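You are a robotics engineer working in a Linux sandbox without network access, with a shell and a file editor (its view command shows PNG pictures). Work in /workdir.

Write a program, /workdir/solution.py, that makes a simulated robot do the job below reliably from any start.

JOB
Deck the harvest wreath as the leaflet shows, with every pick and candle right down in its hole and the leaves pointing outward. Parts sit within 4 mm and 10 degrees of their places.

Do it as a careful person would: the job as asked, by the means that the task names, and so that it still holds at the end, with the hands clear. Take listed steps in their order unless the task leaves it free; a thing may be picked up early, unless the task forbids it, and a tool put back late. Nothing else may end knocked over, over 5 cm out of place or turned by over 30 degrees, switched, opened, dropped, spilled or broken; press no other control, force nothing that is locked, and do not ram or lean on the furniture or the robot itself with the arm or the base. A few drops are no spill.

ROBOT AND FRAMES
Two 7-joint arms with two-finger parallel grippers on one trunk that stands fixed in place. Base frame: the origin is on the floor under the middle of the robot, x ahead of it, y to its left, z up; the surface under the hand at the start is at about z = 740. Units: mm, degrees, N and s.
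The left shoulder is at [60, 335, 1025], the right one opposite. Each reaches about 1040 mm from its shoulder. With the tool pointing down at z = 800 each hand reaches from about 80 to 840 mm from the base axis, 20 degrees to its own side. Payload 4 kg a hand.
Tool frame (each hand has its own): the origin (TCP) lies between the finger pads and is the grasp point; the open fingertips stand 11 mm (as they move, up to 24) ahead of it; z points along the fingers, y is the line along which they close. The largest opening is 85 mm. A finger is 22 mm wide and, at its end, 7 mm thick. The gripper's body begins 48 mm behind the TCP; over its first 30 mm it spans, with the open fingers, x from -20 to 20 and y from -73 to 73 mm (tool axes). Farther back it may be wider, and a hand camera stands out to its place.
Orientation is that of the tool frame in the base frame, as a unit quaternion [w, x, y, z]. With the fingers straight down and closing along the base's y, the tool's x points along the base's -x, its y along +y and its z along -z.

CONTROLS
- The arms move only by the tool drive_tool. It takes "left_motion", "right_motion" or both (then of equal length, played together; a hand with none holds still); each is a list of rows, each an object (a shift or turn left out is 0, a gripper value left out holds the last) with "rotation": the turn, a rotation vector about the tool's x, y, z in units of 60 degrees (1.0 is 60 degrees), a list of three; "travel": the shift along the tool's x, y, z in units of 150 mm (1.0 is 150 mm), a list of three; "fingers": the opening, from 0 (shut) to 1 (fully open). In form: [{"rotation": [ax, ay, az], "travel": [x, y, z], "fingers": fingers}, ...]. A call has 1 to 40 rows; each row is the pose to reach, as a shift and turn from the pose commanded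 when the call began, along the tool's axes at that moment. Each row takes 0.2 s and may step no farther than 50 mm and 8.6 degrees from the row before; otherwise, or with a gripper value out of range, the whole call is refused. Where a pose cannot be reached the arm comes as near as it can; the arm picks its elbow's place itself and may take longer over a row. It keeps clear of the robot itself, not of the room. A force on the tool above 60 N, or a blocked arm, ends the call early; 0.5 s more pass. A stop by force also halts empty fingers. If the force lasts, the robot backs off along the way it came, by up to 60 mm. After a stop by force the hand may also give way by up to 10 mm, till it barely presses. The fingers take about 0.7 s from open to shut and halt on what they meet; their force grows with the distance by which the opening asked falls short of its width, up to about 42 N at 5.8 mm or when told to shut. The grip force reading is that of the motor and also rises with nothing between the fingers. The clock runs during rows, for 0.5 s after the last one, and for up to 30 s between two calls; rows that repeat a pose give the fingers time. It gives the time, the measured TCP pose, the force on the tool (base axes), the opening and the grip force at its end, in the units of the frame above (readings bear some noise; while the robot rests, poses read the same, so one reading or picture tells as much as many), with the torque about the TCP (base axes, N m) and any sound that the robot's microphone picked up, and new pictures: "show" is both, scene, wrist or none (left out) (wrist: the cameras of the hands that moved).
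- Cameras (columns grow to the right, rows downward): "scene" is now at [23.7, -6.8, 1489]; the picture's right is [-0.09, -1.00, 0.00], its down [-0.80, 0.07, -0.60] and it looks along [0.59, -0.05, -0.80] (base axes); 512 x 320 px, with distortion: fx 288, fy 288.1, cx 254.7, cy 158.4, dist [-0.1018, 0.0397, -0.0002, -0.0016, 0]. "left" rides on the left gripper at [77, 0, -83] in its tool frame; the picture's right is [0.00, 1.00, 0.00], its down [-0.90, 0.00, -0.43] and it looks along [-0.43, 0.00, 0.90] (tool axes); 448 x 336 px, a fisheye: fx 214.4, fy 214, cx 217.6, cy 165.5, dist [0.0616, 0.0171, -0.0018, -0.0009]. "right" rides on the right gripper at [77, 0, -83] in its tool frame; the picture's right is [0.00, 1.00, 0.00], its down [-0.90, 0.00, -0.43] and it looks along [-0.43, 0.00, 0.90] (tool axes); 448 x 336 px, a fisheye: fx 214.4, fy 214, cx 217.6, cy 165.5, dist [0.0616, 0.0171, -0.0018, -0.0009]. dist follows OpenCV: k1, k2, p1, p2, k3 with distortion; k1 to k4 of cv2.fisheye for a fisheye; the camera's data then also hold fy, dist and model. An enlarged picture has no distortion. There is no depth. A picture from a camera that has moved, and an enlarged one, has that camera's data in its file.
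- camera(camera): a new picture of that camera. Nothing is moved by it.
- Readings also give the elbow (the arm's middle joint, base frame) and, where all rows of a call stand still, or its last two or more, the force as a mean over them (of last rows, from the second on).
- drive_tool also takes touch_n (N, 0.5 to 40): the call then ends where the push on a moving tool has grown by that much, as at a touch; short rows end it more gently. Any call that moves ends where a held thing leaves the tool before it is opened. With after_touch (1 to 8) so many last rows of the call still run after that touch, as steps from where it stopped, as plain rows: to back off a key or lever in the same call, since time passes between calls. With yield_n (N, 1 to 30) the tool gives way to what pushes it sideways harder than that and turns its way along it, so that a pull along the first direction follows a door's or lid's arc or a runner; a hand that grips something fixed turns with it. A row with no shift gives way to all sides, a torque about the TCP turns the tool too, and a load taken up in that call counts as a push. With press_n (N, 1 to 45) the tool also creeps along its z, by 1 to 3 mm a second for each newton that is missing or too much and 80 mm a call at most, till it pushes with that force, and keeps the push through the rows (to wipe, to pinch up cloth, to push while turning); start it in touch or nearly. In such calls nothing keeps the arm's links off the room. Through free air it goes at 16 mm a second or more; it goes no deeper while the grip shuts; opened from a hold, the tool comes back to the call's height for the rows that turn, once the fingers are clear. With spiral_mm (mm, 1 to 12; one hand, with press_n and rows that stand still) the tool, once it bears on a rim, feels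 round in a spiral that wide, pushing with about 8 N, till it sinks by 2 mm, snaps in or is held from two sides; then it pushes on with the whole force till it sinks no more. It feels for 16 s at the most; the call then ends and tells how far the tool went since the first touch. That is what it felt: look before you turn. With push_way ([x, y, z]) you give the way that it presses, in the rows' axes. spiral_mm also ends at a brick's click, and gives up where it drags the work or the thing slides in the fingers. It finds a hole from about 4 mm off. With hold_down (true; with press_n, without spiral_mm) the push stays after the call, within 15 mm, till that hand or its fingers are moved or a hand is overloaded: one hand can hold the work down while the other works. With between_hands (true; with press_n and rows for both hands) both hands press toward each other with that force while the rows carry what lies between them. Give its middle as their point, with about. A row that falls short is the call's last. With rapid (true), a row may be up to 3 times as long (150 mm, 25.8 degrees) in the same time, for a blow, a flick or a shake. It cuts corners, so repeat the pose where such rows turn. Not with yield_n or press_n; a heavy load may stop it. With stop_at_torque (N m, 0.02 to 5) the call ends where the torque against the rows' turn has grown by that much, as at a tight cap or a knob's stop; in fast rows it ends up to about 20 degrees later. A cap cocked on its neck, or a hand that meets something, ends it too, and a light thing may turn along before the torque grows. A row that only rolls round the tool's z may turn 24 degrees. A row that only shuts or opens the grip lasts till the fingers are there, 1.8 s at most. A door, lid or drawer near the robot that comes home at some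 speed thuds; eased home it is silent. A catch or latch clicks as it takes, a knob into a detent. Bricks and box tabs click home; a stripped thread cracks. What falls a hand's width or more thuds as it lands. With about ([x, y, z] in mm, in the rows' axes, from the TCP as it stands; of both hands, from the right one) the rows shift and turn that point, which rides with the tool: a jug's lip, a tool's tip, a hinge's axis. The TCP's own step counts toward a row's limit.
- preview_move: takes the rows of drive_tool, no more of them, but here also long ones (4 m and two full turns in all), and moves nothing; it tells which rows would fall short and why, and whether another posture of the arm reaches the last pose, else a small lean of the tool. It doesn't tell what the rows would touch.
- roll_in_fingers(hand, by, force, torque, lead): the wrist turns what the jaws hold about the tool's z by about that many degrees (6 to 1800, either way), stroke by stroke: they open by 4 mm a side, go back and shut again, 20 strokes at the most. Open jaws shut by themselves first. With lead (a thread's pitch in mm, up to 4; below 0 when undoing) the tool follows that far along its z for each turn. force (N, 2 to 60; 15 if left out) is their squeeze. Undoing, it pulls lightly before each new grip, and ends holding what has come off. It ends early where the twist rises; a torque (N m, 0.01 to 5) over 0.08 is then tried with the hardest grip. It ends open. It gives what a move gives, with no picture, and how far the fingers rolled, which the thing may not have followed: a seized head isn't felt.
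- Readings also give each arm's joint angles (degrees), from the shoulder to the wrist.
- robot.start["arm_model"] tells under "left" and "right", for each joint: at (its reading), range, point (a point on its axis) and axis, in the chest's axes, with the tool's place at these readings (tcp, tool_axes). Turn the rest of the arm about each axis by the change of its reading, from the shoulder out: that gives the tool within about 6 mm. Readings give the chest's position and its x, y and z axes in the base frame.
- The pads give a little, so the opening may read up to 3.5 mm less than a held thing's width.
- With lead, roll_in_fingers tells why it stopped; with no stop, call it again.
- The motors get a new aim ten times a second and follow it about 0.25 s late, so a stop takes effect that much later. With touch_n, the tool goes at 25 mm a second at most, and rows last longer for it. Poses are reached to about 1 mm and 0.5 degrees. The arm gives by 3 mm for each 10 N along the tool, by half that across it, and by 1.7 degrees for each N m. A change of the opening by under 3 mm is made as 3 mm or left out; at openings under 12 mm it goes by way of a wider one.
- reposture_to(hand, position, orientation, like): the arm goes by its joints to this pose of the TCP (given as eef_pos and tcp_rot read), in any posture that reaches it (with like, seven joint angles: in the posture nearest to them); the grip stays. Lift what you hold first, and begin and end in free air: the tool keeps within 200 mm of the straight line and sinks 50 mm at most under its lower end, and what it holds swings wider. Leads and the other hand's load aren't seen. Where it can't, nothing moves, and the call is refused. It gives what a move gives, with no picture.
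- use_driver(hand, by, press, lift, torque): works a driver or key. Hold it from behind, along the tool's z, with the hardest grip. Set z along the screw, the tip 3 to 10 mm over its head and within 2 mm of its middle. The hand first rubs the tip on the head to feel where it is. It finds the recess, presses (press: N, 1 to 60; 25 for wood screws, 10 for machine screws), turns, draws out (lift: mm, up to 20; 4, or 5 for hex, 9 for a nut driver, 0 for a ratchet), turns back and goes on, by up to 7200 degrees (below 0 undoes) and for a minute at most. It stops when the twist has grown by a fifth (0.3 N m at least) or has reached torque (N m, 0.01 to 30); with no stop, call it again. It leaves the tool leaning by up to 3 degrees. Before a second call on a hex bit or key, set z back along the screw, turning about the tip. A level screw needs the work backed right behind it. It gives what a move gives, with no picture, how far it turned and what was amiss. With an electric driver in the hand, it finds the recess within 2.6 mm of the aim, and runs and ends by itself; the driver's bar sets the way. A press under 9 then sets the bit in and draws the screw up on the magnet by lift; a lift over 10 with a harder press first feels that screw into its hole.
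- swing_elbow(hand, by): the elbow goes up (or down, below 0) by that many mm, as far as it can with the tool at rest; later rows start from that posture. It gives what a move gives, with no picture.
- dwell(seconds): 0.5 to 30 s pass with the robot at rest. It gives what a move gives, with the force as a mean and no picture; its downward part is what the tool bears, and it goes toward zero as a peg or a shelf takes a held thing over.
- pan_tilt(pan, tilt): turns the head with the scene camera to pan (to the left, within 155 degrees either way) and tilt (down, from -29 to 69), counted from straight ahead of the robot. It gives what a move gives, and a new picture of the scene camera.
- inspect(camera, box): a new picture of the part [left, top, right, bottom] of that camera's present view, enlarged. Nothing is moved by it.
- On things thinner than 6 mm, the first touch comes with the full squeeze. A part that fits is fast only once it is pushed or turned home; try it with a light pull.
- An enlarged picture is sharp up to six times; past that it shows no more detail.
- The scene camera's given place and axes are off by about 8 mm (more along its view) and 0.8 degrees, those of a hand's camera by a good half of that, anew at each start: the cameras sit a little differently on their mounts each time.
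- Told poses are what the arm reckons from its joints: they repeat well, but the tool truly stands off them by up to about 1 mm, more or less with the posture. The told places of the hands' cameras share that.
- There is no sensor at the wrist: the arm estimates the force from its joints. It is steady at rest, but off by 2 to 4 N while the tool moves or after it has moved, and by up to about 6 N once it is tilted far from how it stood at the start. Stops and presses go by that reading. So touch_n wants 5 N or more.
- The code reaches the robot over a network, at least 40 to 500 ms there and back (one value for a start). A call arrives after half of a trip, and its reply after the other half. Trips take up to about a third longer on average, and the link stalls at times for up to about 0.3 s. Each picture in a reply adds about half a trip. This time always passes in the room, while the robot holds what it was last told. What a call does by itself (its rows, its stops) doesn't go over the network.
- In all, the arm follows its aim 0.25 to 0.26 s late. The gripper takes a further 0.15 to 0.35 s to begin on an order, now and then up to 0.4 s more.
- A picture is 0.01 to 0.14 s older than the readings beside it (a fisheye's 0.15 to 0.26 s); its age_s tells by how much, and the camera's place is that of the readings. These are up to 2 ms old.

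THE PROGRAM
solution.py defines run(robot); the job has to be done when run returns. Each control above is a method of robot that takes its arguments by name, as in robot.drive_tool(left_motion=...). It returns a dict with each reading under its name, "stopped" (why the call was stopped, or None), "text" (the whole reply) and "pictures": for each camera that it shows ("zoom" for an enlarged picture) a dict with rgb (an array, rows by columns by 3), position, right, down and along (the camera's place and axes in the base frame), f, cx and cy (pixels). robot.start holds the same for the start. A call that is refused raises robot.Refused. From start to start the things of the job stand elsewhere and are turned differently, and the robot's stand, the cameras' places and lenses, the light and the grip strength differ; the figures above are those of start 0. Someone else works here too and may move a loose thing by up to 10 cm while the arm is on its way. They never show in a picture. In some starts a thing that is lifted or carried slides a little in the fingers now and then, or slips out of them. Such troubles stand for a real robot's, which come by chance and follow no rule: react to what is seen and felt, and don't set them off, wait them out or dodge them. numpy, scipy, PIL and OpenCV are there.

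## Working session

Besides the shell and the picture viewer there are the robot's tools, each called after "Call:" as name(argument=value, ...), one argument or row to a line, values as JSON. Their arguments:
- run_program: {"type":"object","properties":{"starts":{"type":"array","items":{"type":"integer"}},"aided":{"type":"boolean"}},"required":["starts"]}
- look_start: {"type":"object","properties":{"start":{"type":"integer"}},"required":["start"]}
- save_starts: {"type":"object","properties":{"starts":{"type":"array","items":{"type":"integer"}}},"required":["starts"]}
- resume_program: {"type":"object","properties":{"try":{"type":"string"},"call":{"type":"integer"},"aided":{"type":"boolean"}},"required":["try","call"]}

Start 0 reads:
t: 0.0
left_eef_pos: [427.8, 169.0, 1080.0]
left_tcp_rot: [0.0, 0.0, 1.0, 0.0]
left_contact_force: [0.0, 0.0, 0.0]
left_ft_torque: [0.0, 0.0, 0.0]
left_opening: 85.3
left_grasp_force: 0.2
left_joint angles: [-0.8, 15.1, -32.2, 85.2, 8.1, 82.0, 148.3]
left_elbow: [165.9, 338.0, 1432.1]
right_eef_pos: [496.3, -223.1, 1031.0]
right_tcp_rot: [0.001, 0.0, 1.0, 0.001]
right_contact_force: [0.0, 0.0, 0.0]
right_ft_torque: [0.0, 0.0, 0.0]
right_opening: 85.3
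right_grasp_force: 0.1
right_joint angles: [-23.4, 32.3, -62.3, 83.2, 28.6, 81.5, 140.6]
right_elbow: [259.1, -425.0, 1384.1]
chest position: [-0.0, 0.0, 1025.0]
chest axes: [[1.0, 0.0004, 0.0], [-0.0004, 1.0, 0.0], [0.0, 0.0, 1.0]]
head pan, tilt: [-4.9, 53.4]
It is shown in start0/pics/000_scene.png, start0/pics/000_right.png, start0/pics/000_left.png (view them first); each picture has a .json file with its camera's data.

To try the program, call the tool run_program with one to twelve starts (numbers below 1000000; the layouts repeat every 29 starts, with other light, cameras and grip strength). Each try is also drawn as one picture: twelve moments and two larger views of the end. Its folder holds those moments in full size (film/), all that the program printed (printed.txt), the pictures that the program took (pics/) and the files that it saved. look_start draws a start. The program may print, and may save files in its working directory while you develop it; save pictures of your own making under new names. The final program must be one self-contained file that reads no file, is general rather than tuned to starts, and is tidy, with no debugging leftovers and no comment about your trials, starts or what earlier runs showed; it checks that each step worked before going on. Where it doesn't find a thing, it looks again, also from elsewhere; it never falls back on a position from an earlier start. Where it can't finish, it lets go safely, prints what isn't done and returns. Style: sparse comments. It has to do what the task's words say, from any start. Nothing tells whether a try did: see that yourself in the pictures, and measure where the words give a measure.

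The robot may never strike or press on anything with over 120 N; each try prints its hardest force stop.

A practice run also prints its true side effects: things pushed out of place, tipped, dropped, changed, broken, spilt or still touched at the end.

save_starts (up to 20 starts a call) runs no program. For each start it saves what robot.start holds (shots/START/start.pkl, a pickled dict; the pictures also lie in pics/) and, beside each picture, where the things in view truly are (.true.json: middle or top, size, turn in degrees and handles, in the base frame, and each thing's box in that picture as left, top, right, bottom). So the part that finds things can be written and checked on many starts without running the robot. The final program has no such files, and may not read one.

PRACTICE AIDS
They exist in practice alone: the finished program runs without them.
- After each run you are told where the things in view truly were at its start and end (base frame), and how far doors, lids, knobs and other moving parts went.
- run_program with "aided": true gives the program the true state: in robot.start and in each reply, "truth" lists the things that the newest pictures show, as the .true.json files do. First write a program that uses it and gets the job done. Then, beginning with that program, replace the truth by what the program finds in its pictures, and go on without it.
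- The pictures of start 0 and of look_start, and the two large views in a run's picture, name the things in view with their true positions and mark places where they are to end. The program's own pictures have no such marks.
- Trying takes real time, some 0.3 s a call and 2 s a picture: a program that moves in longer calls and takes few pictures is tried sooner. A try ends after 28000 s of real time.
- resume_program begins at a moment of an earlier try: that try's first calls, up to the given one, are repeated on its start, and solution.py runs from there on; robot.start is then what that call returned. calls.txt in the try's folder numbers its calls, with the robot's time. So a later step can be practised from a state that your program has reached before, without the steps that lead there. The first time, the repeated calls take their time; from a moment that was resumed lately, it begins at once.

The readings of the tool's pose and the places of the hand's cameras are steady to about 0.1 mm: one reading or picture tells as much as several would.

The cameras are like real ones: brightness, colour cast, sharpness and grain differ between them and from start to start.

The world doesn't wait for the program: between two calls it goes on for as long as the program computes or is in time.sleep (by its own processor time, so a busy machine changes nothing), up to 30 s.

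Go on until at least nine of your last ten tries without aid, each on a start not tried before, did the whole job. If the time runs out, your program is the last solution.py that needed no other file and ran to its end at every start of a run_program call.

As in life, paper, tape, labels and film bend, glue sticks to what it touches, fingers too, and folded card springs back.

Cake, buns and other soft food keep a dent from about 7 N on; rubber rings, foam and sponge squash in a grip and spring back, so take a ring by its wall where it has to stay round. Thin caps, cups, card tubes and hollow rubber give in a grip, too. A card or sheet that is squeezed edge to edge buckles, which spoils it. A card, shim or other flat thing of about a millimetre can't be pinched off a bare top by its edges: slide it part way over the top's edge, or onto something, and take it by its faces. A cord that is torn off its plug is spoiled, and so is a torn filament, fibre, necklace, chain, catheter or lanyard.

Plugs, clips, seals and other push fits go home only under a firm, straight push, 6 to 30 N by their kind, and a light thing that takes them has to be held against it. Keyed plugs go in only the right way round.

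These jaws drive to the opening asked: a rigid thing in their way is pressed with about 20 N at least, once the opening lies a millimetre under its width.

```bash
cd /workdir; ls -laR . | head -50; cat start0/pics/*.json; nproc; free -g; python3 -c "import cv2, numpy, scipy; print(cv2.__version__, numpy.__version__, scipy.__version__)"; pip list 2>/dev/null
```

```text
.:
total 16
drwxr-xr-x  4 agent agent 4096 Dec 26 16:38 .
drwxr-xr-x 22 root  root  4096 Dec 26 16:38 ..
drwxr-xr-x  2 agent agent 4096 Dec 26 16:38 pics
drwxr-xr-x  3 agent agent 4096 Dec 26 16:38 start0

./pics:
total 8
drwxr-xr-x 2 agent agent 4096 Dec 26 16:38 .
drwxr-xr-x 4 agent agent 4096 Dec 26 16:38 ..

./start0:
total 12
drwxr-xr-x 3 agent agent 4096 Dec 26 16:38 .
drwxr-xr-x 4 agent agent 4096 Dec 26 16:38 ..
drwxr-xr-x 2 agent agent 4096 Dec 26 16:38 pics

./start0/pics:
total 748
drwxr-xr-x 2 agent agent   4096 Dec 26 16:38 .
drwxr-xr-x 3 agent agent   4096 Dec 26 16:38 ..
-rw-r--r-- 1 agent agent    270 Jan  1  1970 000_left.json
-rw-r--r-- 1 agent agent 232215 Jan  1  1970 000_left.png
-rw-r--r-- 1 agent agent    270 Jan  1  1970 000_right.json
-rw-r--r-- 1 agent agent 250131 Jan  1  1970 000_right.png
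-rw-r--r-- 1 agent agent    273 Jan  1  1970 000_scene.json
-rw-r--r-- 1 agent agent 255222 Jan  1  1970 000_scene.png
{"position": [350.9, 169.0, 1163.3], "right": [-0.0032, 1.0, 0.0001], "down": [0.9025, 0.0029, 0.4305], "along": [0.4305, 0.0015, -0.9025], "f": 214.4, "cx": 217.6, "cy": 165.5, "fy": 214.0, "dist": [0.0616, 0.0171, -0.0018, -0.0009], "model": "fisheye", "age_s": 0.241}{"position": [419.2, -223.5, 1114.1], "right": [-0.0016, 1.0, 0.0009], "down": [0.9023, 0.001, 0.4311], "along": [0.4312, 0.0015, -0.9023], "f": 214.4, "cx": 217.6, "cy": 165.5, "fy": 214.0, "dist": [0.0616, 0.0171, -0.0018, -0.0009], "model": "fisheye", "age_s": 0.247}{"position": [23.7, -6.8, 1489.0], "right": [-0.0854, -0.9963, 0.0], "down": [-0.8001, 0.0686, -0.596], "along": [0.5938, -0.0509, -0.803], "f": 288.0, "cx": 254.7, "cy": 158.4, "fy": 288.1, "dist": [-0.1018, 0.0397, -0.0002, -0.0016, 0], "model": "radial", "age_s": 0.044}2
               total        used        free      shared  buff/cache   available
Mem:               3           0           3           0           0           3
Swap:              0           0           0
4.12.0 2.3.5 1.16.1
```

View /workdir/start0/pics/000_scene.png

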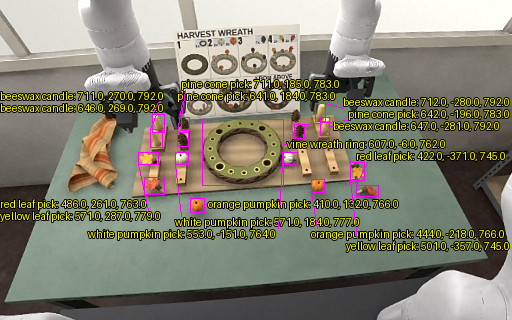

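View /workdir/start0/pics/000_right.png

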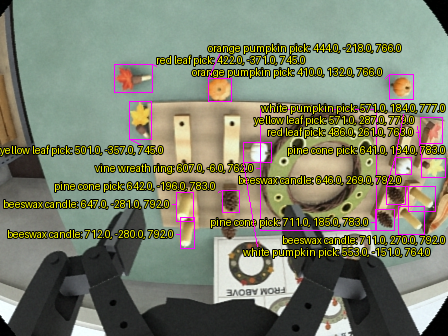

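View /workdir/start0/pics/000_left.png

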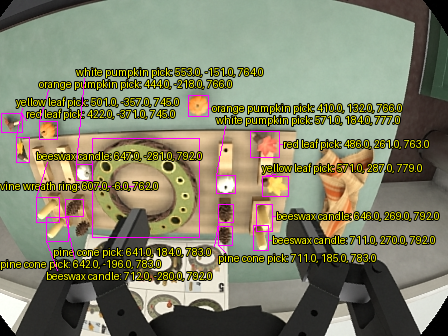

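Call:
save_starts(
  starts=[0,1,2,3,4,5,6,7,8,9,10,11,12,13,14,15,16,17,18,19],
)

```text
shots/0: start.pkl, pics/000_scene.true.json, pics/000_right.true.json, pics/000_left.true.json
shots/1: start.pkl, pics/000_scene.true.json, pics/000_right.true.json, pics/000_left.true.json
shots/2: start.pkl, pics/000_scene.true.json, pics/000_right.true.json, pics/000_left.true.json
shots/3: start.pkl, pics/000_scene.true.json, pics/000_right.true.json, pics/000_left.true.json
shots/4: start.pkl, pics/000_scene.true.json, pics/000_right.true.json, pics/000_left.true.json
shots/5: start.pkl, pics/000_scene.true.json, pics/000_right.true.json, pics/000_left.true.json
shots/6: start.pkl, pics/000_scene.true.json, pics/000_right.true.json, pics/000_left.true.json
shots/7: start.pkl, pics/000_scene.true.json, pics/000_right.true.json, pics/000_left.true.json
shots/8: start.pkl, pics/000_scene.true.json, pics/000_right.true.json, pics/000_left.true.json
shots/9: start.pkl, pics/000_scene.true.json, pics/000_right.true.json, pics/000_left.true.json
shots/10: start.pkl, pics/000_scene.true.json, pics/000_right.true.json, pics/000_left.true.json
shots/11: start.pkl, pics/000_scene.true.json, pics/000_right.true.json, pics/000_left.true.json
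shots/12: start.pkl, pics/000_scene.true.json, pics/000_right.true.json, pics/000_left.true.json
shots/13: start.pkl, pics/000_scene.true.json, pics/000_right.true.json, pics/000_left.true.json
shots/14: start.pkl, pics/000_scene.true.json, pics/000_right.true.json, pics/000_left.true.json
shots/15: start.pkl, pics/000_scene.true.json, pics/000_right.true.json, pics/000_left.true.json
shots/16: start.pkl, pics/000_scene.true.json, pics/000_right.true.json, pics/000_left.true.json
shots/17: start.pkl, pics/000_scene.true.json, pics/000_right.true.json, pics/000_left.true.json
shots/18: start.pkl, pics/000_scene.true.json, pics/000_right.true.json, pics/000_left.true.json
shots/19: start.pkl, pics/000_scene.true.json, pics/000_right.true.json, pics/000_left.true.json
```

Call:
save_starts(
  starts=[20,21,22,23,24,25,26,27,28],
)

```text
shots/20: start.pkl, pics/000_scene.true.json, pics/000_right.true.json, pics/000_left.true.json
shots/21: start.pkl, pics/000_scene.true.json, pics/000_right.true.json, pics/000_left.true.json
shots/22: start.pkl, pics/000_scene.true.json, pics/000_right.true.json, pics/000_left.true.json
shots/23: start.pkl, pics/000_scene.true.json, pics/000_right.true.json, pics/000_left.true.json
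shots/24: start.pkl, pics/000_scene.true.json, pics/000_right.true.json, pics/000_left.true.json
shots/25: start.pkl, pics/000_scene.true.json, pics/000_right.true.json, pics/000_left.true.json
shots/26: start.pkl, pics/000_scene.true.json, pics/000_right.true.json, pics/000_left.true.json
shots/27: start.pkl, pics/000_scene.true.json, pics/000_right.true.json, pics/000_left.true.json
shots/28: start.pkl, pics/000_scene.true.json, pics/000_right.true.json, pics/000_left.true.json
```

```bash
cd /workdir; ls -R shots/0; cat shots/0/pics/000_scene.true.json; python3 -c "
import pickle
s=pickle.load(open('shots/0/start.pkl','rb'))
for k,v in s.items():
    if k=='pictures':
        for c,p in v.items(): print(c,{a:(b.shape if hasattr(b,'shape') else b) for a,b in p.items()})
    else: print(k,':',v)
"
```

```text
shots/0:
pics
start.pkl

shots/0/pics:
000_left.json
000_left.png
000_left.true.json
000_right.json
000_right.png
000_right.true.json
000_scene.json
000_scene.png
000_scene.true.json
{"time_s": 0.0, "things": [{"name": "vine wreath ring", "centre": [607.0, -6.0, 762.0], "size": [260.0, 260.0, 26.0], "yaw": -90.0, "tilt": 0, "foot_top_z": [749.0, 775.0], "box": [202, 119, 283, 185]}, {"name": "beeswax candle", "centre": [646.0, 269.0, 792.0], "size": [21.0, 21.0, 87.0], "yaw": -90.0, "tilt": 0, "foot_top_z": [749.0, 836.0], "box": [150, 129, 162, 147]}, {"name": "red leaf pick", "centre": [486.0, 261.0, 763.0], "size": [45.0, 50.0, 57.0], "yaw": -33.0, "tilt": 36, "foot_top_z": [725.0, 802.0], "box": [144, 177, 164, 194]}, {"name": "orange pumpkin pick", "centre": [410.0, 132.0, 766.0], "size": [37.0, 36.0, 52.0], "yaw": -136.0, "tilt": 0, "foot_top_z": [740.0, 792.0], "box": [190, 198, 204, 212]}, {"name": "pine cone pick", "centre": [641.0, 184.0, 783.0], "size":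 [34.0, 32.0, 65.0], "yaw": -90.0, "tilt": 0, "foot_top_z": [751.0, 816.0], "box": [177, 132, 188, 146]}, {"name": "beeswax candle", "centre": [711.0, 270.0, 792.0], "size": [21.0, 21.0, 87.0], "yaw": -90.0, "tilt": 0, "foot_top_z": [749.0, 836.0], "box": [152, 114, 164, 132]}, {"name": "yellow leaf pick", "centre": [571.0, 287.0, 779.0], "size": [45.0, 50.0, 57.0], "yaw": 0.0, "tilt": 1, "foot_top_z": [750.0, 808.0], "box": [138, 152, 158, 164]}, {"name": "white pumpkin pick", "centre": [571.0, 184.0, 777.0], "size": [37.0, 36.0, 52.0], "yaw": -90.0, "tilt": 0, "foot_top_z": [751.0, 803.0], "box": [175, 152, 188, 164]}, {"name": "pine cone pick", "centre": [711.0, 185.0, 783.0], "size": [34.0, 32.0, 65.0], "yaw": -90.0, "tilt": 0, "foot_top_z": [751.0, 816.0], "box": [181, 117, 189, 130]}, {"name": "beeswax candle", "centre": [647.0, -281.0, 792.0], "size": [21.0, 21.0, 87.0], "yaw": -90.0, "tilt": 0, "foot_top_z": [749.0, 836.0], "box": [320, 117, 329, 135]}, {"name": "red leaf pick", "centre": [422.0, -371.0, 745.0], "size": [45.0, 50.0, 57.0], "yaw": 179.0, "tilt": 55, "foot_top_z": [704.0, 786.0], "box": [356, 185, 378, 196]}, {"name": "orange pumpkin pick", "centre": [444.0, -218.0, 766.0], "size": [37.0, 36.0, 52.0], "yaw": -117.0, "tilt": 0, "foot_top_z": [740.0, 792.0], "box": [311, 179, 324, 192]}, {"name": "pine cone pick", "centre": [642.0, -196.0, 783.0], "size": [34.0, 32.0, 65.0], "yaw": -90.0, "tilt": 0, "foot_top_z": [751.0, 816.0], "box": [294, 124, 304, 138]}, {"name": "beeswax candle", "centre": [712.0, -280.0, 792.0], "size": [21.0, 21.0, 87.0], "yaw": -90.0, "tilt": 0, "foot_top_z": [749.0, 836.0], "box": [315, 103, 325, 121]}, {"name": "yellow leaf pick", "centre": [501.0, -357.0, 745.0], "size": [45.0, 50.0, 57.0], "yaw": 98.0, "tilt": 55, "foot_top_z":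 [704.0, 787.0], "box": [350, 162, 364, 180]}, {"name": "white pumpkin pick", "centre": [553.0, -151.0, 764.0], "size": [37.0, 36.0, 52.0], "yaw": -178.0, "tilt": 62, "foot_top_z": [736.0, 792.0], "box": [282, 152, 297, 164]}]}stopped : None
text : t: 0.0
left_eef_pos: [427.8, 169.0, 1080.0]
left_tcp_rot: [0.0, 0.0, 1.0, 0.0]
left_contact_force: [0.0, 0.0, 0.0]
left_ft_torque: [0.0, 0.0, 0.0]
left_opening: 85.3
left_grasp_force: 0.2
left_joint angles: [-0.8, 15.1, -32.2, 85.2, 8.1, 82.0, 148.3]
left_elbow: [165.9, 338.0, 1432.1]
right_eef_pos: [496.3, -223.1, 1031.0]
right_tcp_rot: [0.001, 0.0, 1.0, 0.001]
right_contact_force: [0.0, 0.0, 0.0]
right_ft_torque: [0.0, 0.0, 0.0]
right_opening: 85.3
right_grasp_force: 0.1
right_joint angles: [-23.4, 32.3, -62.3, 83.2, 28.6, 81.5, 140.6]
right_elbow: [259.1, -425.0, 1384.1]
chest position: [-0.0, 0.0, 1025.0]
chest axes: [[1.0, 0.0004, 0.0], [-0.0004, 1.0, 0.0], [0.0, 0.0, 1.0]]
head pan, tilt: [-4.9, 53.4]
t : 0.0
left_eef_pos : [427.8, 169.0, 1080.0]
left_tcp_rot : [0.0, 0.0, 1.0, 0.0]
left_contact_force : [0.0, 0.0, 0.0]
left_ft_torque : [0.0, 0.0, 0.0]
left_opening : 85.3
left_grasp_force : 0.2
left_joint angles : [-0.8, 15.1, -32.2, 85.2, 8.1, 82.0, 148.3]
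left_elbow : [165.9, 338.0, 1432.1]
right_eef_pos : [496.3, -223.1, 1031.0]
right_tcp_rot : [0.001, 0.0, 1.0, 0.001]
right_contact_force : [0.0, 0.0, 0.0]
right_ft_torque : [0.0, 0.0, 0.0]
right_opening : 85.3
right_grasp_force : 0.1
right_joint angles : [-23.4, 32.3, -62.3, 83.2, 28.6, 81.5, 140.6]
right_elbow : [259.1, -425.0, 1384.1]
chest position : [-0.0, 0.0, 1025.0]
chest axes : [[1.0, 0.0004, 0.0], [-0.0004, 1.0, 0.0], [0.0, 0.0, 1.0]]
head pan, tilt : [-4.9, 53.4]
scene {'position': (3,), 'right': (3,), 'down': (3,), 'along': (3,), 'f': 288.0, 'cx': 254.7, 'cy': 158.4, 'fy': 288.1, 'dist': (5,), 'model': 'radial', 'age_s': 0.044, 'rgb': (320, 512, 3)}
right {'position': (3,), 'right': (3,), 'down': (3,), 'along': (3,), 'f': 214.4, 'cx': 217.6, 'cy': 165.5, 'fy': 214.0, 'dist': (4,), 'model': 'fisheye', 'age_s': 0.247, 'rgb': (336, 448, 3)}
left {'position': (3,), 'right': (3,), 'down': (3,), 'along': (3,), 'f': 214.4, 'cx': 217.6, 'cy': 165.5, 'fy': 214.0, 'dist': (4,), 'model': 'fisheye', 'age_s': 0.241, 'rgb': (336, 448, 3)}
arm_model : {'left': {'at': [-0.78, 15.06, -32.2, 85.19, 8.06, 82.04, 148.34], 'range': [[-175.0, 175.0], [-126.0, 126.0], [-175.0, 175.0], [2.0, 145.0], [-175.0, 175.0], [-117.0, 117.0], [-175.0, 175.0]], 'point': [[60.0, 330.0, -128.4], [59.9, 335.4, 0.0], [114.5, 342.5, 203.2], [165.9, 337.8, 407.2], [338.5, 224.1, 379.3], [427.7, 168.9, 364.6], [427.7, 168.8, 197.2]], 'axis': [[0.0, 0.0, -1.0], [-0.0136, 0.9999, 0.0], [0.2598, 0.0035, 0.9657], [0.503, 0.8531, -0.1384], [0.8432, -0.5196, -0.1381], [0.5246, 0.8513, 0.0005], [0.0006, 0.0002, -1.0]], 'slides': [False, False, False, False, False, False, False], 'tcp': [427.8, 168.8, 55.1], 'tool_axes': [[-1.0, -0.0002, -0.0006], [-0.0002, 1.0, 0.0002], [0.0006, 0.0002, -1.0]]}, 'right': {'at':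 [-23.38, 32.29, -62.26, 83.18, 28.57, 81.47, 140.63], 'range': [[-175.0, 175.0], [-126.0, 126.0], [-175.0, 175.0], [2.0, 145.0], [-175.0, 175.0], [-117.0, 117.0], [-175.0, 175.0]], 'point': [[60.0, -330.0, -128.4], [57.9, -334.9, 0.0], [158.5, -385.4, 177.8], [258.5, -425.4, 358.7], [414.8, -290.2, 331.2], [495.8, -223.6, 315.7], [495.9, -223.3, 148.2]], 'axis': [[0.0, 0.0, 1.0], [0.3968, 0.9179, 0.0], [-0.4903, 0.212, -0.8454], [-0.5021, 0.7241, 0.4728], [-0.7655, -0.6265, 0.1465], [-0.6334, 0.7738, -0.0002], [-0.0016, -0.001, 1.0]], 'slides': [False, False, False, False, False, False, False], 'tcp': [496.2, -223.2, 6.2], 'tool_axes': [[-1.0, 0.0011, -0.0016], [0.0011, 1.0, 0.001], [0.0016, 0.001, -1.0]]}}
```

```bash
cd /workdir; mkdir -p v; cat > montage.py <<'E'
import sys,cv2,numpy as np
def montage(files,out,cols,scale=1,crop=None,labels=None):
    ims=[]
    for i,f in enumerate(files):
        im=cv2.imread(f) if isinstance(f,str) else f
        if crop: im=im[crop[1]:crop[3],crop[0]:crop[2]]
        im=cv2.resize(im,None,fx=scale,fy=scale,interpolation=cv2.INTER_CUBIC)
        if labels: cv2.putText(im,str(labels[i]),(3,15),0,0.5,(0,255,255),1)
        ims.append(im)
    h=max(i.shape[0] for i in ims); w=max(i.shape[1] for i in ims)
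    rows=(len(ims)+cols-1)//cols
    M=np.zeros((rows*h,cols*w,3),np.uint8)
    for i,im in enumerate(ims):
        M[i//cols*h:i//cols*h+im.shape[0],i%cols*w:i%cols*w+im.shape[1]]=im
    cv2.imwrite(out,M)
E
python3 -c "
from montage import *
montage([f'shots/{i}/pics/000_scene.png' for i in range(12)],'v/a.png',3,1.5,(60,0,440,260),list(range(12)))
montage([f'shots/0/pics/000_scene.png'],'v/b.png',1,4,(100,0,420,240))
"
```

```text
(no output)
```

View /workdir/v/a.png

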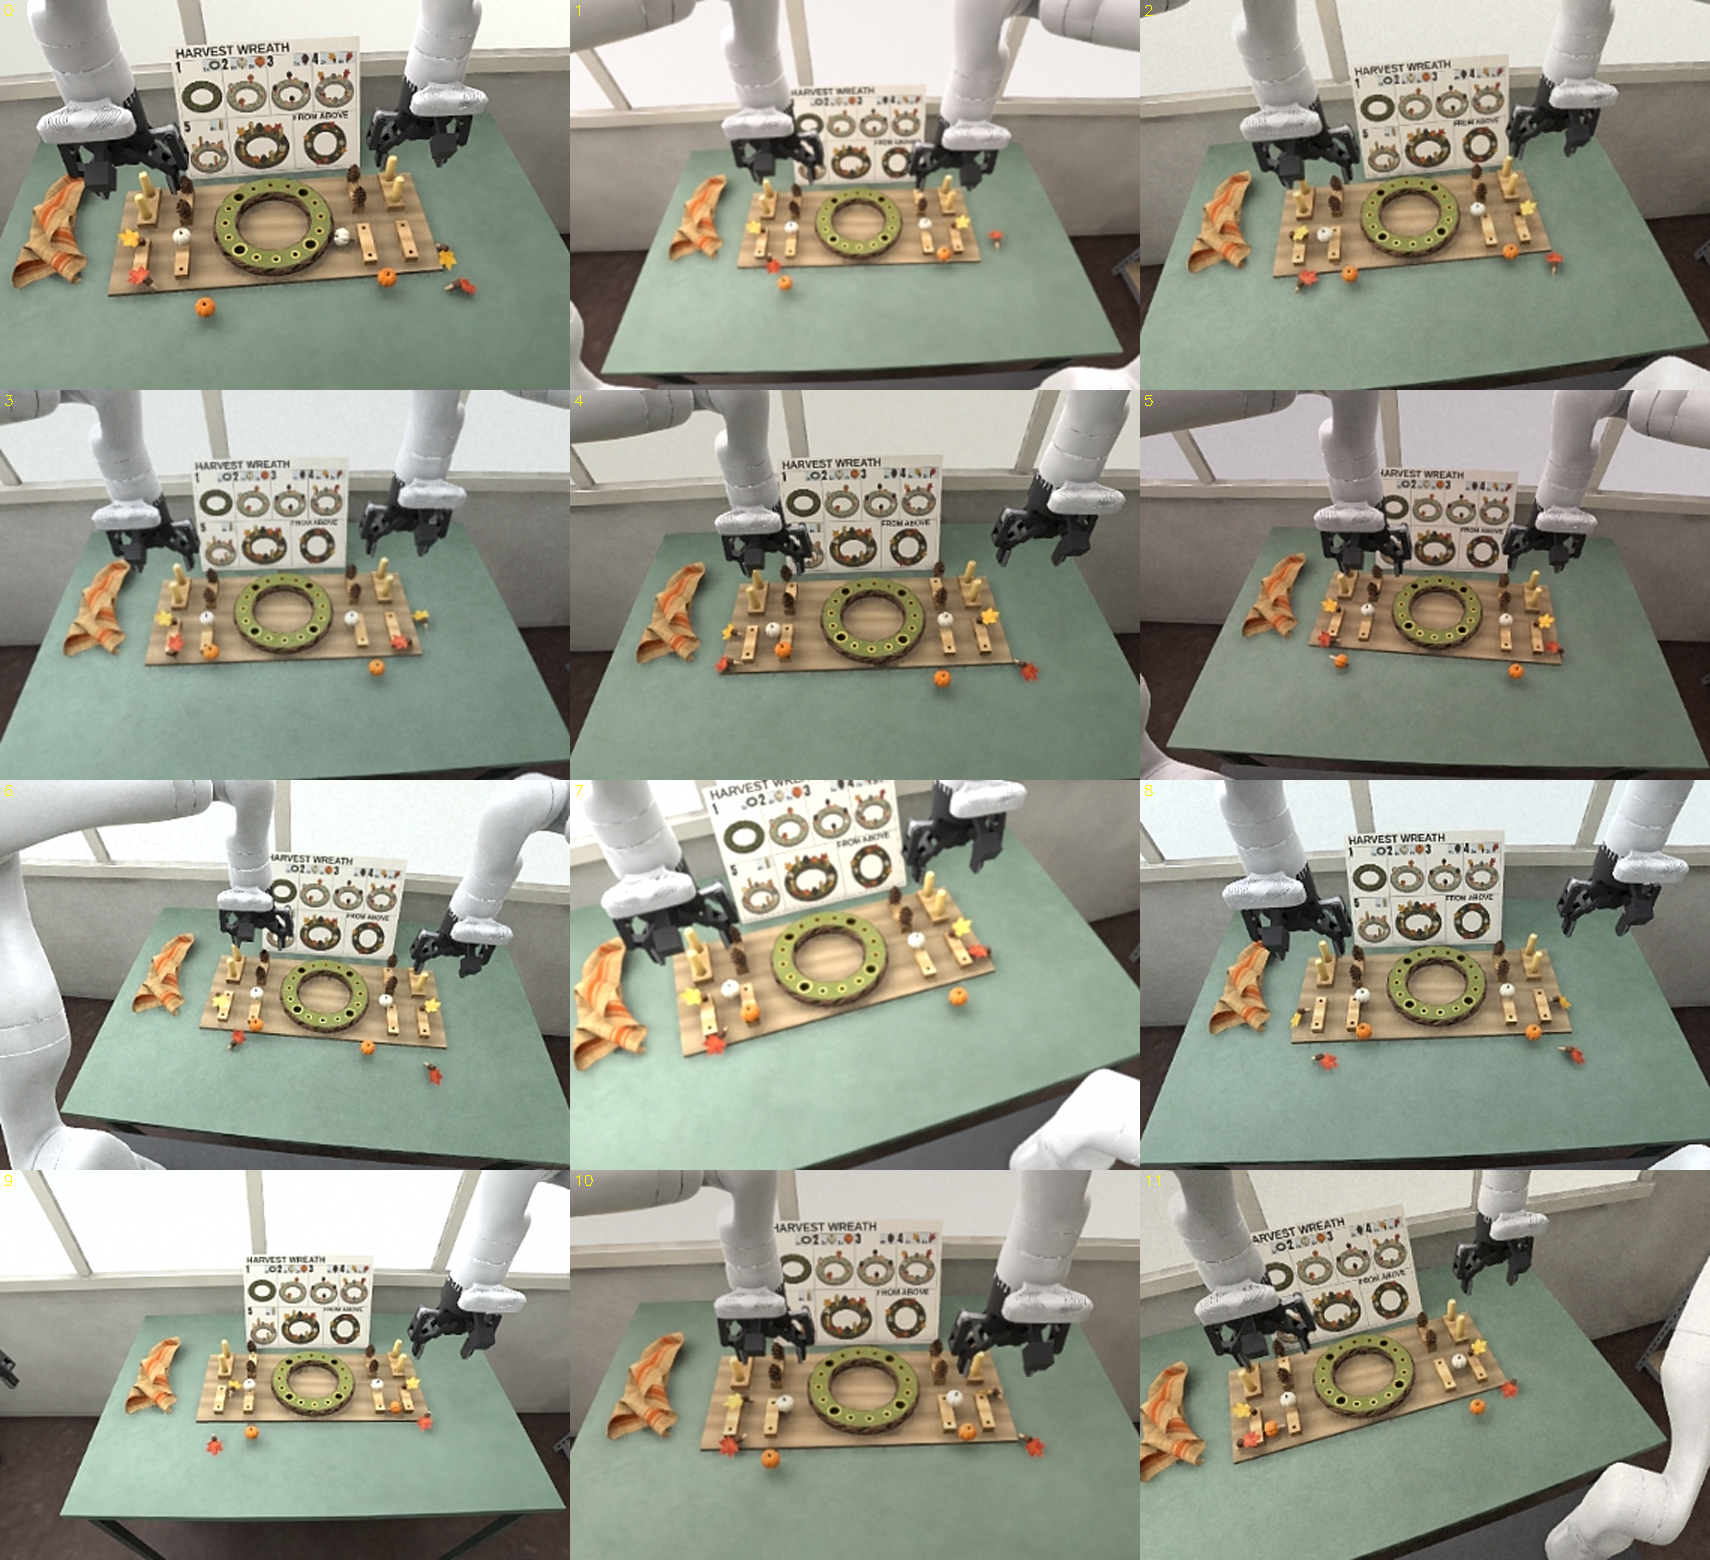

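View /workdir/v/b.png

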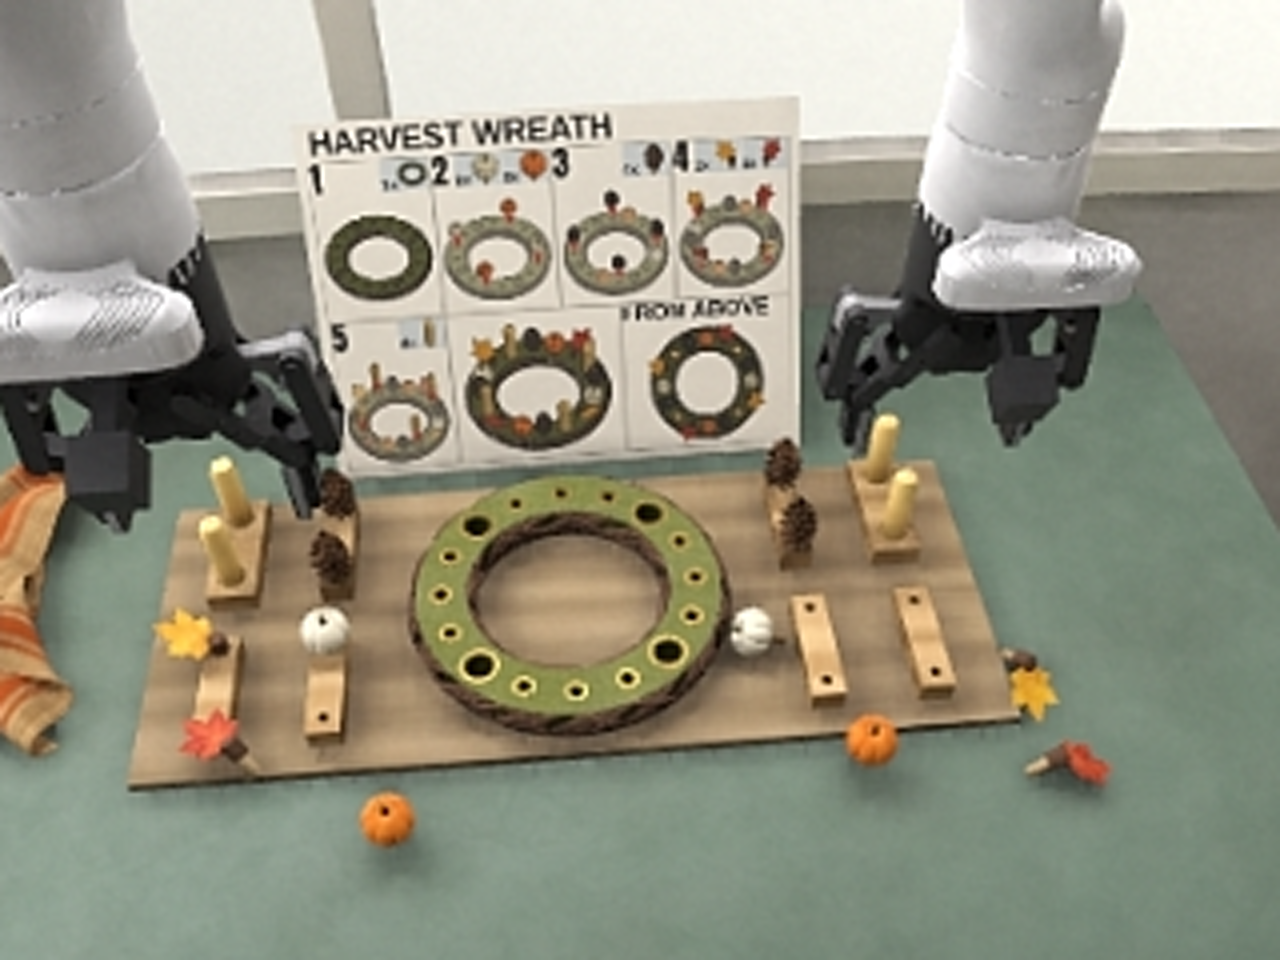

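```bash
cd /workdir; cat > tab.py <<'E'
import json,numpy as np,pickle
for s in range(29):
    T={}
    for c in ['scene','left','right']:
        for t in json.load(open(f'shots/{s}/pics/000_{c}.true.json'))['things']:
            T[(t['name'],tuple(t['centre']))]=t
    st=pickle.load(open(f'shots/{s}/start.pkl','rb'))
    ring=[t for t in T.values() if 'ring' in t['name']][0]
    print('START',s,len(T),'ring',ring['centre'],ring['yaw'],'L',st['left_eef_pos'],'R',st['right_eef_pos'],st['head pan, tilt'],st['chest position'])
    a=np.radians(ring['yaw']+90);R=np.array([[np.cos(a),np.sin(a)],[-np.sin(a),np.cos(a)]])
    out=[]
    for t in sorted(T.values(),key=lambda t:(t['name'],t['centre'][1])):
        if t is ring: continue
        p=R@(np.array(t['centre'][:2])-ring['centre'][:2])
        nm=''.join(w[0] for w in t['name'].split())
        if nm in('bc','pcp') and t['tilt']<2 and s>1: continue
        out.append(f"{nm}({p[0]:.0f},{p[1]:.0f},{t['centre'][2]-ring['centre'][2]+13:.0f} y{t['yaw']-ring['yaw']:.0f} t{t['tilt']})")
    print('   ',' '.join(out))
E
python3 tab.py
```

```text
START 0 16 ring [607.0, -6.0, 762.0] -90.0 L [427.8, 169.0, 1080.0] R [496.3, -223.1, 1031.0] [-4.9, 53.4] [-0.0, 0.0, 1025.0]
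    bc(40,-275,43 y0 t0) bc(105,-274,43 y0 t0) bc(39,275,43 y0 t0) bc(104,276,43 y0 t0) opp(-163,-212,17 y-27 t0) opp(-197,138,17 y-46 t0) pcp(35,-190,34 y0 t0) pcp(34,190,34 y0 t0) pcp(104,191,34 y0 t0) rlp(-185,-365,-4 y269 t55) rlp(-121,267,14 y57 t36) wpp(-54,-145,15 y-88 t62) wpp(-36,190,28 y0 t0) ylp(-106,-351,-4 y188 t55) ylp(-36,293,30 y90 t1)
START 1 16 ring [603.0, -7.0, 762.0] -90.0 L [442.8, 125.6, 1098.6] R [428.5, -165.7, 1082.0] [-2.6, 54.2] [-0.0, -0.1, 1025.0]
    bc(38,-276,43 y0 t0) bc(103,-276,43 y0 t0) bc(42,274,43 y0 t0) bc(107,274,43 y0 t0) opp(-136,-226,26 y239 t0) opp(-202,194,17 y147 t0) pcp(34,-191,34 y0 t0) pcp(37,189,34 y0 t0) pcp(107,189,34 y0 t0) rlp(-68,-403,-4 y-8 t55) rlp(-129,239,1 y202 t64) wpp(-36,-190,28 y0 t0) wpp(-33,190,28 y0 t0) ylp(-37,-293,30 y270 t1) ylp(-33,293,30 y90 t1)
START 2 16 ring [605.0, -15.0, 762.0] -90.0 L [441.3, 129.0, 1076.0] R [478.3, -257.6, 1063.3] [-6.0, 54.2] [-0.2, 0.2, 1024.8]
    opp(-147,-228,17 y-36 t0) opp(-166,150,17 y-66 t0) rlp(-175,-336,-4 y-17 t55) rlp(-161,258,0 y-41 t47) wpp(-20,-171,28 y-25 t4) wpp(-56,210,27 y60 t5) ylp(-35,-293,30 y-90 t1) ylp(-44,277,23 y263 t15)
START 3 16 ring [605.0, -15.0, 762.0] -90.0 L [504.2, 202.2, 1032.2] R [497.9, -218.1, 1059.0] [-2.0, 54.1] [-0.1, -0.2, 1025.0]
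    opp(-185,-210,17 y251 t0) opp(-131,173,26 y110 t0) rlp(-116,-287,14 y93 t36) rlp(-110,259,28 y-26 t1) wpp(-49,-170,27 y155 t5) wpp(-35,190,28 y0 t0) ylp(-32,-367,-4 y10 t55) ylp(-35,293,30 y90 t1)
START 4 16 ring [601.0, -33.0, 762.0] 85.0 L [521.5, 152.4, 1012.5] R [466.5, -279.3, 1075.9] [-1.9, 53.1] [0.0, -0.1, 1024.8]
    opp(170,157,17 y-195 t0) opp(119,-198,28 y-175 t0) rlp(123,359,-4 y40 t55) rlp(146,-333,1 y-87 t62) wpp(16,174,28 y-175 t0) wpp(63,-232,26 y46 t0) ylp(7,277,30 y-265 t1) ylp(55,-343,1 y-103 t64)
START 5 16 ring [604.0, -4.0, 762.0] -93.0 L [445.0, 116.0, 1073.4] R [506.9, -196.6, 1037.9] [2.4, 53.7] [-0.1, 0.1, 1024.8]
    opp(-183,-212,17 y84 t0) opp(-188,237,10 y125 t110) rlp(-97,-327,0 y55 t47) rlp(-126,282,9 y87 t55) wpp(-34,-191,28 y0 t0) wpp(-37,189,28 y0 t0) ylp(-34,-293,30 y270 t1) ylp(-37,292,30 y90 t1)
START 6 16 ring [605.0, -15.0, 762.0] -90.0 L [525.6, 138.9, 1016.7] R [487.6, -240.0, 1016.2] [5.9, 56.8] [-0.1, 0.1, 1024.8]
    opp(-172,-119,17 y242 t0) opp(-138,174,26 y65 t0) rlp(-218,-288,-4 y210 t55) rlp(-170,228,0 y-25 t54) wpp(-24,-171,28 y258 t4) wpp(-35,190,28 y0 t0) ylp(-35,-293,30 y-90 t1) ylp(-54,296,14 y206 t36)
START 7 16 ring [605.0, -115.0, 762.0] -90.0 L [448.4, 103.0, 1044.8] R [463.3, -284.3, 1063.2] [-17.8, 58.9] [-0.0, 0.0, 1024.7]
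    opp(-192,-220,17 y266 t0) opp(-105,190,28 y0 t0) rlp(-94,-320,9 y87 t29) rlp(-128,268,2 y136 t63) wpp(-35,-190,28 y0 t0) wpp(-35,218,26 y181 t0) ylp(-35,-293,30 y-90 t1) ylp(-35,293,30 y90 t1)
START 8 16 ring [619.0, -32.0, 762.0] 2.0 L [424.6, 176.4, 1083.1] R [460.9, -288.4, 1077.9] [-3.1, 54.7] [0.2, 0.0, 1024.7]
    opp(-212,174,17 y-69 t0) opp(180,145,26 y166 t0) rlp(-298,227,-4 y143 t55) rlp(274,199,-4 y160 t55) wpp(-171,55,28 y-92 t0) wpp(188,40,27 y93 t9) ylp(-306,79,1 y175 t62) ylp(346,75,3 y44 t63)
START 9 16 ring [705.0, -72.0, 762.0] -90.0 L [449.9, 599.6, 1044.5] R [464.5, -282.2, 1099.3] [-0.4, 52.3] [-0.0, -0.1, 1024.8]
    opp(-110,-229,15 y-35 t61) opp(-194,174,17 y137 t0) pcp(153,198,12 y189 t74) rlp(-147,-321,1 y145 t64) rlp(-216,277,-4 y191 t55) wpp(-36,-190,28 y0 t0) wpp(-34,190,28 y0 t0) ylp(-36,-292,30 y270 t1) ylp(-19,243,5 y-14 t55)
START 10 16 ring [666.0, -26.0, 762.0] 5.0 L [527.2, 132.8, 999.8] R [415.0, -197.4, 1077.6] [-1.6, 51.7] [0.0, 0.2, 1024.8]
    opp(-196,166,26 y153 t0) opp(209,176,17 y-157 t0) rlp(-339,192,-4 y117 t55) rlp(291,117,1 y34 t63) wpp(-192,75,28 y-41 t4) wpp(176,44,26 y140 t0) ylp(-283,57,11 y-11 t55) ylp(282,13,14 y17 t36)
START 11 16 ring [612.0, -60.0, 762.0] -91.0 L [452.4, 80.6, 1061.1] R [510.9, -319.6, 1044.6] [-20.1, 57.2] [-0.0, -0.1, 1024.8]
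    opp(-191,-228,17 y187 t0) opp(-92,234,18 y270 t88) pcp(148,200,17 y199 t65) rlp(-149,-339,-4 y133 t55) rlp(-110,295,14 y-87 t36) wpp(-54,-235,26 y80 t0) wpp(-36,189,28 y0 t0) ylp(-33,-294,30 y270 t1) ylp(-36,292,30 y90 t1)
START 12 16 ring [605.0, 35.0, 762.0] -90.0 L [432.2, 154.8, 1058.4] R [519.5, -159.2, 1030.1] [3.4, 54.3] [0.0, -0.0, 1024.9]
    opp(-175,-164,17 y70 t0) opp(-145,207,17 y74 t0) rlp(-93,-350,-2 y4 t54) rlp(-194,301,-4 y207 t55) wpp(-35,-190,28 y0 t0) wpp(-35,190,28 y0 t0) ylp(-35,-293,30 y-90 t1) ylp(-30,280,14 y176 t36)
START 13 16 ring [617.0, -129.0, 762.0] -90.0 L [448.7, 101.8, 1033.9] R [477.7, -378.6, 1068.8] [-10.1, 53.2] [-0.1, -0.1, 1024.8]
    opp(-164,-248,17 y21 t0) opp(-162,167,17 y93 t0) rlp(-104,-293,30 y-90 t1) rlp(-181,250,-4 y252 t55) wpp(-45,-209,28 y180 t4) wpp(-36,190,28 y0 t0) ylp(-45,-345,0 y55 t47) ylp(-24,268,11 y76 t55)
START 14 16 ring [620.0, -19.0, 762.0] -90.0 L [434.9, 151.0, 1094.6] R [546.4, -307.8, 998.2] [-7.5, 56.8] [-0.1, -0.1, 1024.7]
    opp(-188,-216,17 y180 t0) opp(-185,171,17 y258 t0) rlp(-188,-312,-4 y252 t55) rlp(-194,272,-4 y10 t55) wpp(-48,-233,26 y268 t0) wpp(-38,145,16 y-81 t59) ylp(-48,-385,-4 y-71 t55) ylp(-34,293,30 y90 t1)
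START 15 16 ring [605.0, -15.0, 762.0] -90.0 L [497.5, 217.0, 1063.0] R [425.6, -173.8, 1073.2] [-0.3, 53.6] [-0.1, 0.0, 1024.9]
    opp(-201,-170,17 y97 t0) opp(-195,172,17 y-70 t0) rlp(-157,-332,-1 y-17 t53) rlp(-148,272,9 y-12 t29) wpp(-35,-190,28 y0 t0) wpp(-35,190,28 y0 t0) ylp(-11,-335,5 y-7 t63) ylp(-35,293,30 y90 t1)
START 16 16 ring [605.0, -15.0, 762.0] -90.0 L [424.7, 176.9, 1096.5] R [459.8, -289.7, 1087.7] [0.4, 54.7] [-0.3, 0.1, 1024.8]
    opp(-201,-201,17 y-42 t0) opp(-163,220,17 y247 t0) rlp(-174,-275,-4 y58 t55) rlp(-148,288,9 y5 t28) wpp(-57,-256,28 y-46 t4) wpp(-35,216,26 y137 t1) ylp(-117,-357,-1 y148 t53) ylp(-38,329,1 y111 t64)
START 17 16 ring [607.0, -21.0, 762.0] -90.0 L [499.9, 212.4, 1023.5] R [464.8, -281.4, 1045.9] [0.4, 53.2] [0.0, 0.2, 1024.8]
    opp(-130,-225,26 y-78 t0) opp(-157,203,17 y-9 t0) rlp(-107,-316,5 y-31 t55) rlp(-112,271,14 y-8 t36) wpp(-34,-191,28 y0 t0) wpp(-36,189,28 y0 t0) ylp(-34,-293,30 y-90 t1) ylp(-16,255,5 y20 t55)
START 18 16 ring [663.0, 70.0, 762.0] -91.0 L [421.0, 184.2, 1100.2] R [526.7, -133.5, 1007.4] [3.6, 51.7] [-0.1, -0.0, 1024.7]
    opp(-176,-193,17 y90 t0) opp(-100,231,15 y97 t62) rlp(-186,-363,-4 y193 t55) rlp(-154,278,0 y48 t47) wpp(-58,-163,26 y93 t0) wpp(-35,189,28 y0 t0) ylp(-35,-293,30 y270 t1) ylp(-35,292,30 y90 t1)
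START 19 16 ring [705.0, -65.0, 762.0] -90.0 L [509.0, 190.0, 993.8] R [441.9, -316.2, 1097.8] [-2.4, 50.4] [-0.2, 0.0, 1024.9]
    opp(-101,-219,26 y148 t0) opp(-167,184,17 y-19 t0) rlp(-118,-302,14 y67 t36) rlp(-224,281,-4 y216 t55) wpp(-35,-190,28 y0 t0) wpp(-38,211,27 y-29 t9) ylp(-13,-328,5 y10 t55) ylp(-35,293,30 y90 t1)
START 20 16 ring [702.0, -24.0, 762.0] -89.0 L [516.0, 170.9, 1041.1] R [458.7, -291.7, 1020.6] [-1.1, 48.0] [-0.1, 0.0, 1024.9]
    opp(-165,-249,17 y257 t0) opp(-138,159,13 y23 t39) rlp(-123,-333,0 y3 t47) rlp(-128,259,5 y262 t55) wpp(-29,-164,26 y-9 t0) wpp(-34,191,28 y0 t0) ylp(-35,-292,30 y-90 t1) ylp(-34,293,30 y90 t1)
START 21 16 ring [705.0, -15.0, 762.0] -90.0 L [446.1, 111.5, 1067.0] R [506.7, -196.6, 1035.1] [-2.0, 49.3] [-0.0, -0.1, 1025.0]
    opp(-155,-210,17 y253 t0) opp(-181,183,17 y226 t0) rlp(-70,-284,14 y48 t36) rlp(-130,261,11 y25 t25) wpp(-35,-190,28 y0 t0) wpp(-35,190,28 y0 t0) ylp(-52,-370,-4 y154 t55) ylp(-44,296,14 y214 t36)
START 22 16 ring [605.0, -115.0, 762.0] -90.0 L [539.8, 68.2, 1063.3] R [468.0, -375.7, 1044.5] [-5.8, 53.7] [0.1, 0.1, 1024.7]
    opp(-189,-115,17 y18 t0) opp(-138,174,16 y257 t26) rlp(-164,-307,6 y-54 t154) rlp(-148,284,0 y61 t47) wpp(-35,-190,28 y0 t0) wpp(-35,190,28 y0 t0) ylp(-53,-328,1 y-77 t64) ylp(-45,259,14 y163 t36)
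START 23 16 ring [672.0, -32.0, 762.0] 179.0 L [494.0, 226.6, 1027.2] R [501.5, -210.3, 1058.4] [-4.4, 52.6] [0.1, 0.1, 1024.7]
    opp(201,-148,26 y-230 t0) opp(-224,-116,28 y-6 t4) rlp(318,-141,0 y-162 t53) rlp(-318,-222,-4 y-143 t55) wpp(174,-49,28 y-269 t0) wpp(-206,-56,28 y-269 t0) ylp(361,-31,-4 y-297 t55) ylp(-309,-57,30 y-179 t1)
START 24 16 ring [609.0, -67.0, 762.0] -92.0 L [444.9, 115.9, 1050.5] R [473.1, -267.8, 1056.8] [-13.7, 55.1] [0.1, -0.2, 1024.7]
    opp(-193,-129,17 y-79 t0) opp(-202,180,17 y28 t0) rlp(-141,-257,0 y67 t47) rlp(-142,309,1 y112 t64) wpp(-34,-190,28 y0 t0) wpp(-36,190,28 y0 t0) ylp(-73,-337,1 y218 t64) ylp(-36,293,30 y90 t1)
START 25 16 ring [605.0, -65.0, 762.0] -90.0 L [436.0, 145.7, 1065.3] R [456.4, -295.8, 1079.7] [-9.9, 55.6] [0.0, 0.1, 1024.7]
    opp(-146,-249,17 y-82 t0) opp(-187,172,17 y246 t0) rlp(-185,-365,-4 y270 t55) rlp(-191,321,-4 y113 t55) wpp(-35,-190,28 y0 t0) wpp(-46,219,26 y240 t0) ylp(-33,-367,6 y45 t154) ylp(-35,293,30 y90 t1)
START 26 16 ring [605.0, -15.0, 762.0] -90.0 L [441.3, 128.8, 1062.0] R [480.5, -254.6, 994.4] [-12.0, 53.4] [-0.1, -0.0, 1024.8]
    opp(-159,-224,17 y31 t0) opp(-170,136,17 y251 t0) rlp(-189,-349,-4 y-78 t55) rlp(-116,226,14 y-51 t37) wpp(-37,-217,26 y50 t0) wpp(-47,219,26 y101 t0) ylp(-53,-371,-4 y26 t55) ylp(-35,293,30 y90 t1)
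START 27 16 ring [620.0, -2.0, 762.0] 178.0 L [523.1, 145.7, 1009.0] R [496.7, -221.6, 1020.1] [-6.2, 54.0] [0.2, -0.1, 1024.8]
    opp(210,-140,26 y-252 t0) opp(-168,-177,17 y-73 t0) pcp(153,50,16 y-194 t90) rlp(340,-173,-4 y-339 t55) rlp(-291,-219,-4 y-91 t55) wpp(205,-43,28 y-268 t0) wpp(-175,-56,28 y-268 t0) ylp(303,-72,14 y-159 t36) ylp(-266,-70,14 y-6 t36)
START 28 16 ring [605.0, -15.0, 762.0] -90.0 L [511.5, 183.5, 1028.6] R [420.0, -188.0, 1078.3] [-2.1, 53.1] [0.0, 0.0, 1024.8]
    opp(-164,-210,17 y113 t0) opp(-180,196,10 y-22 t110) pcp(152,199,12 y171 t75) rlp(-57,-371,-4 y33 t55) rlp(-134,284,9 y-58 t78) wpp(-35,-190,28 y0 t0) wpp(-39,208,28 y3 t1) ylp(-35,-293,30 y-90 t1) ylp(-35,293,30 y90 t1)
```

```bash
cd /workdir; cat > solution.py <<'E'
import numpy as np
def run(robot):
    r=robot.inspect(camera='scene',box=[170,20,305,122])
    print(r['text']); print({k:v for k,v in r['pictures']['zoom'].items() if k!='rgb'}, r['pictures']['zoom']['rgb'].shape)
    r=robot.inspect(camera='scene',box=[172,30,242,80])
    r=robot.inspect(camera='scene',box=[232,26,302,76])
    r=robot.inspect(camera='scene',box=[205,70,305,120])
    r=robot.inspect(camera='right',box=[200,230,300,310])
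    r=robot.inspect(camera='right',box=[100,50,240,155])
    print(r['text']); print({k:v for k,v in r['pictures']['zoom'].items() if k!='rgb'}, r['pictures']['zoom']['rgb'].shape)
    r=robot.inspect(camera='scene',box=[280,140,385,205])
    r=robot.inspect(camera='scene',box=[125,140,230,215])
    r=robot.inspect(camera='scene',box=[195,115,290,190])
    r=robot.inspect(camera='left',box=[185,85,305,205])
    r=robot.dwell(seconds=5)
    r=robot.camera(camera='scene')
    print(r['text'])
E
```

```text
(no output)
```

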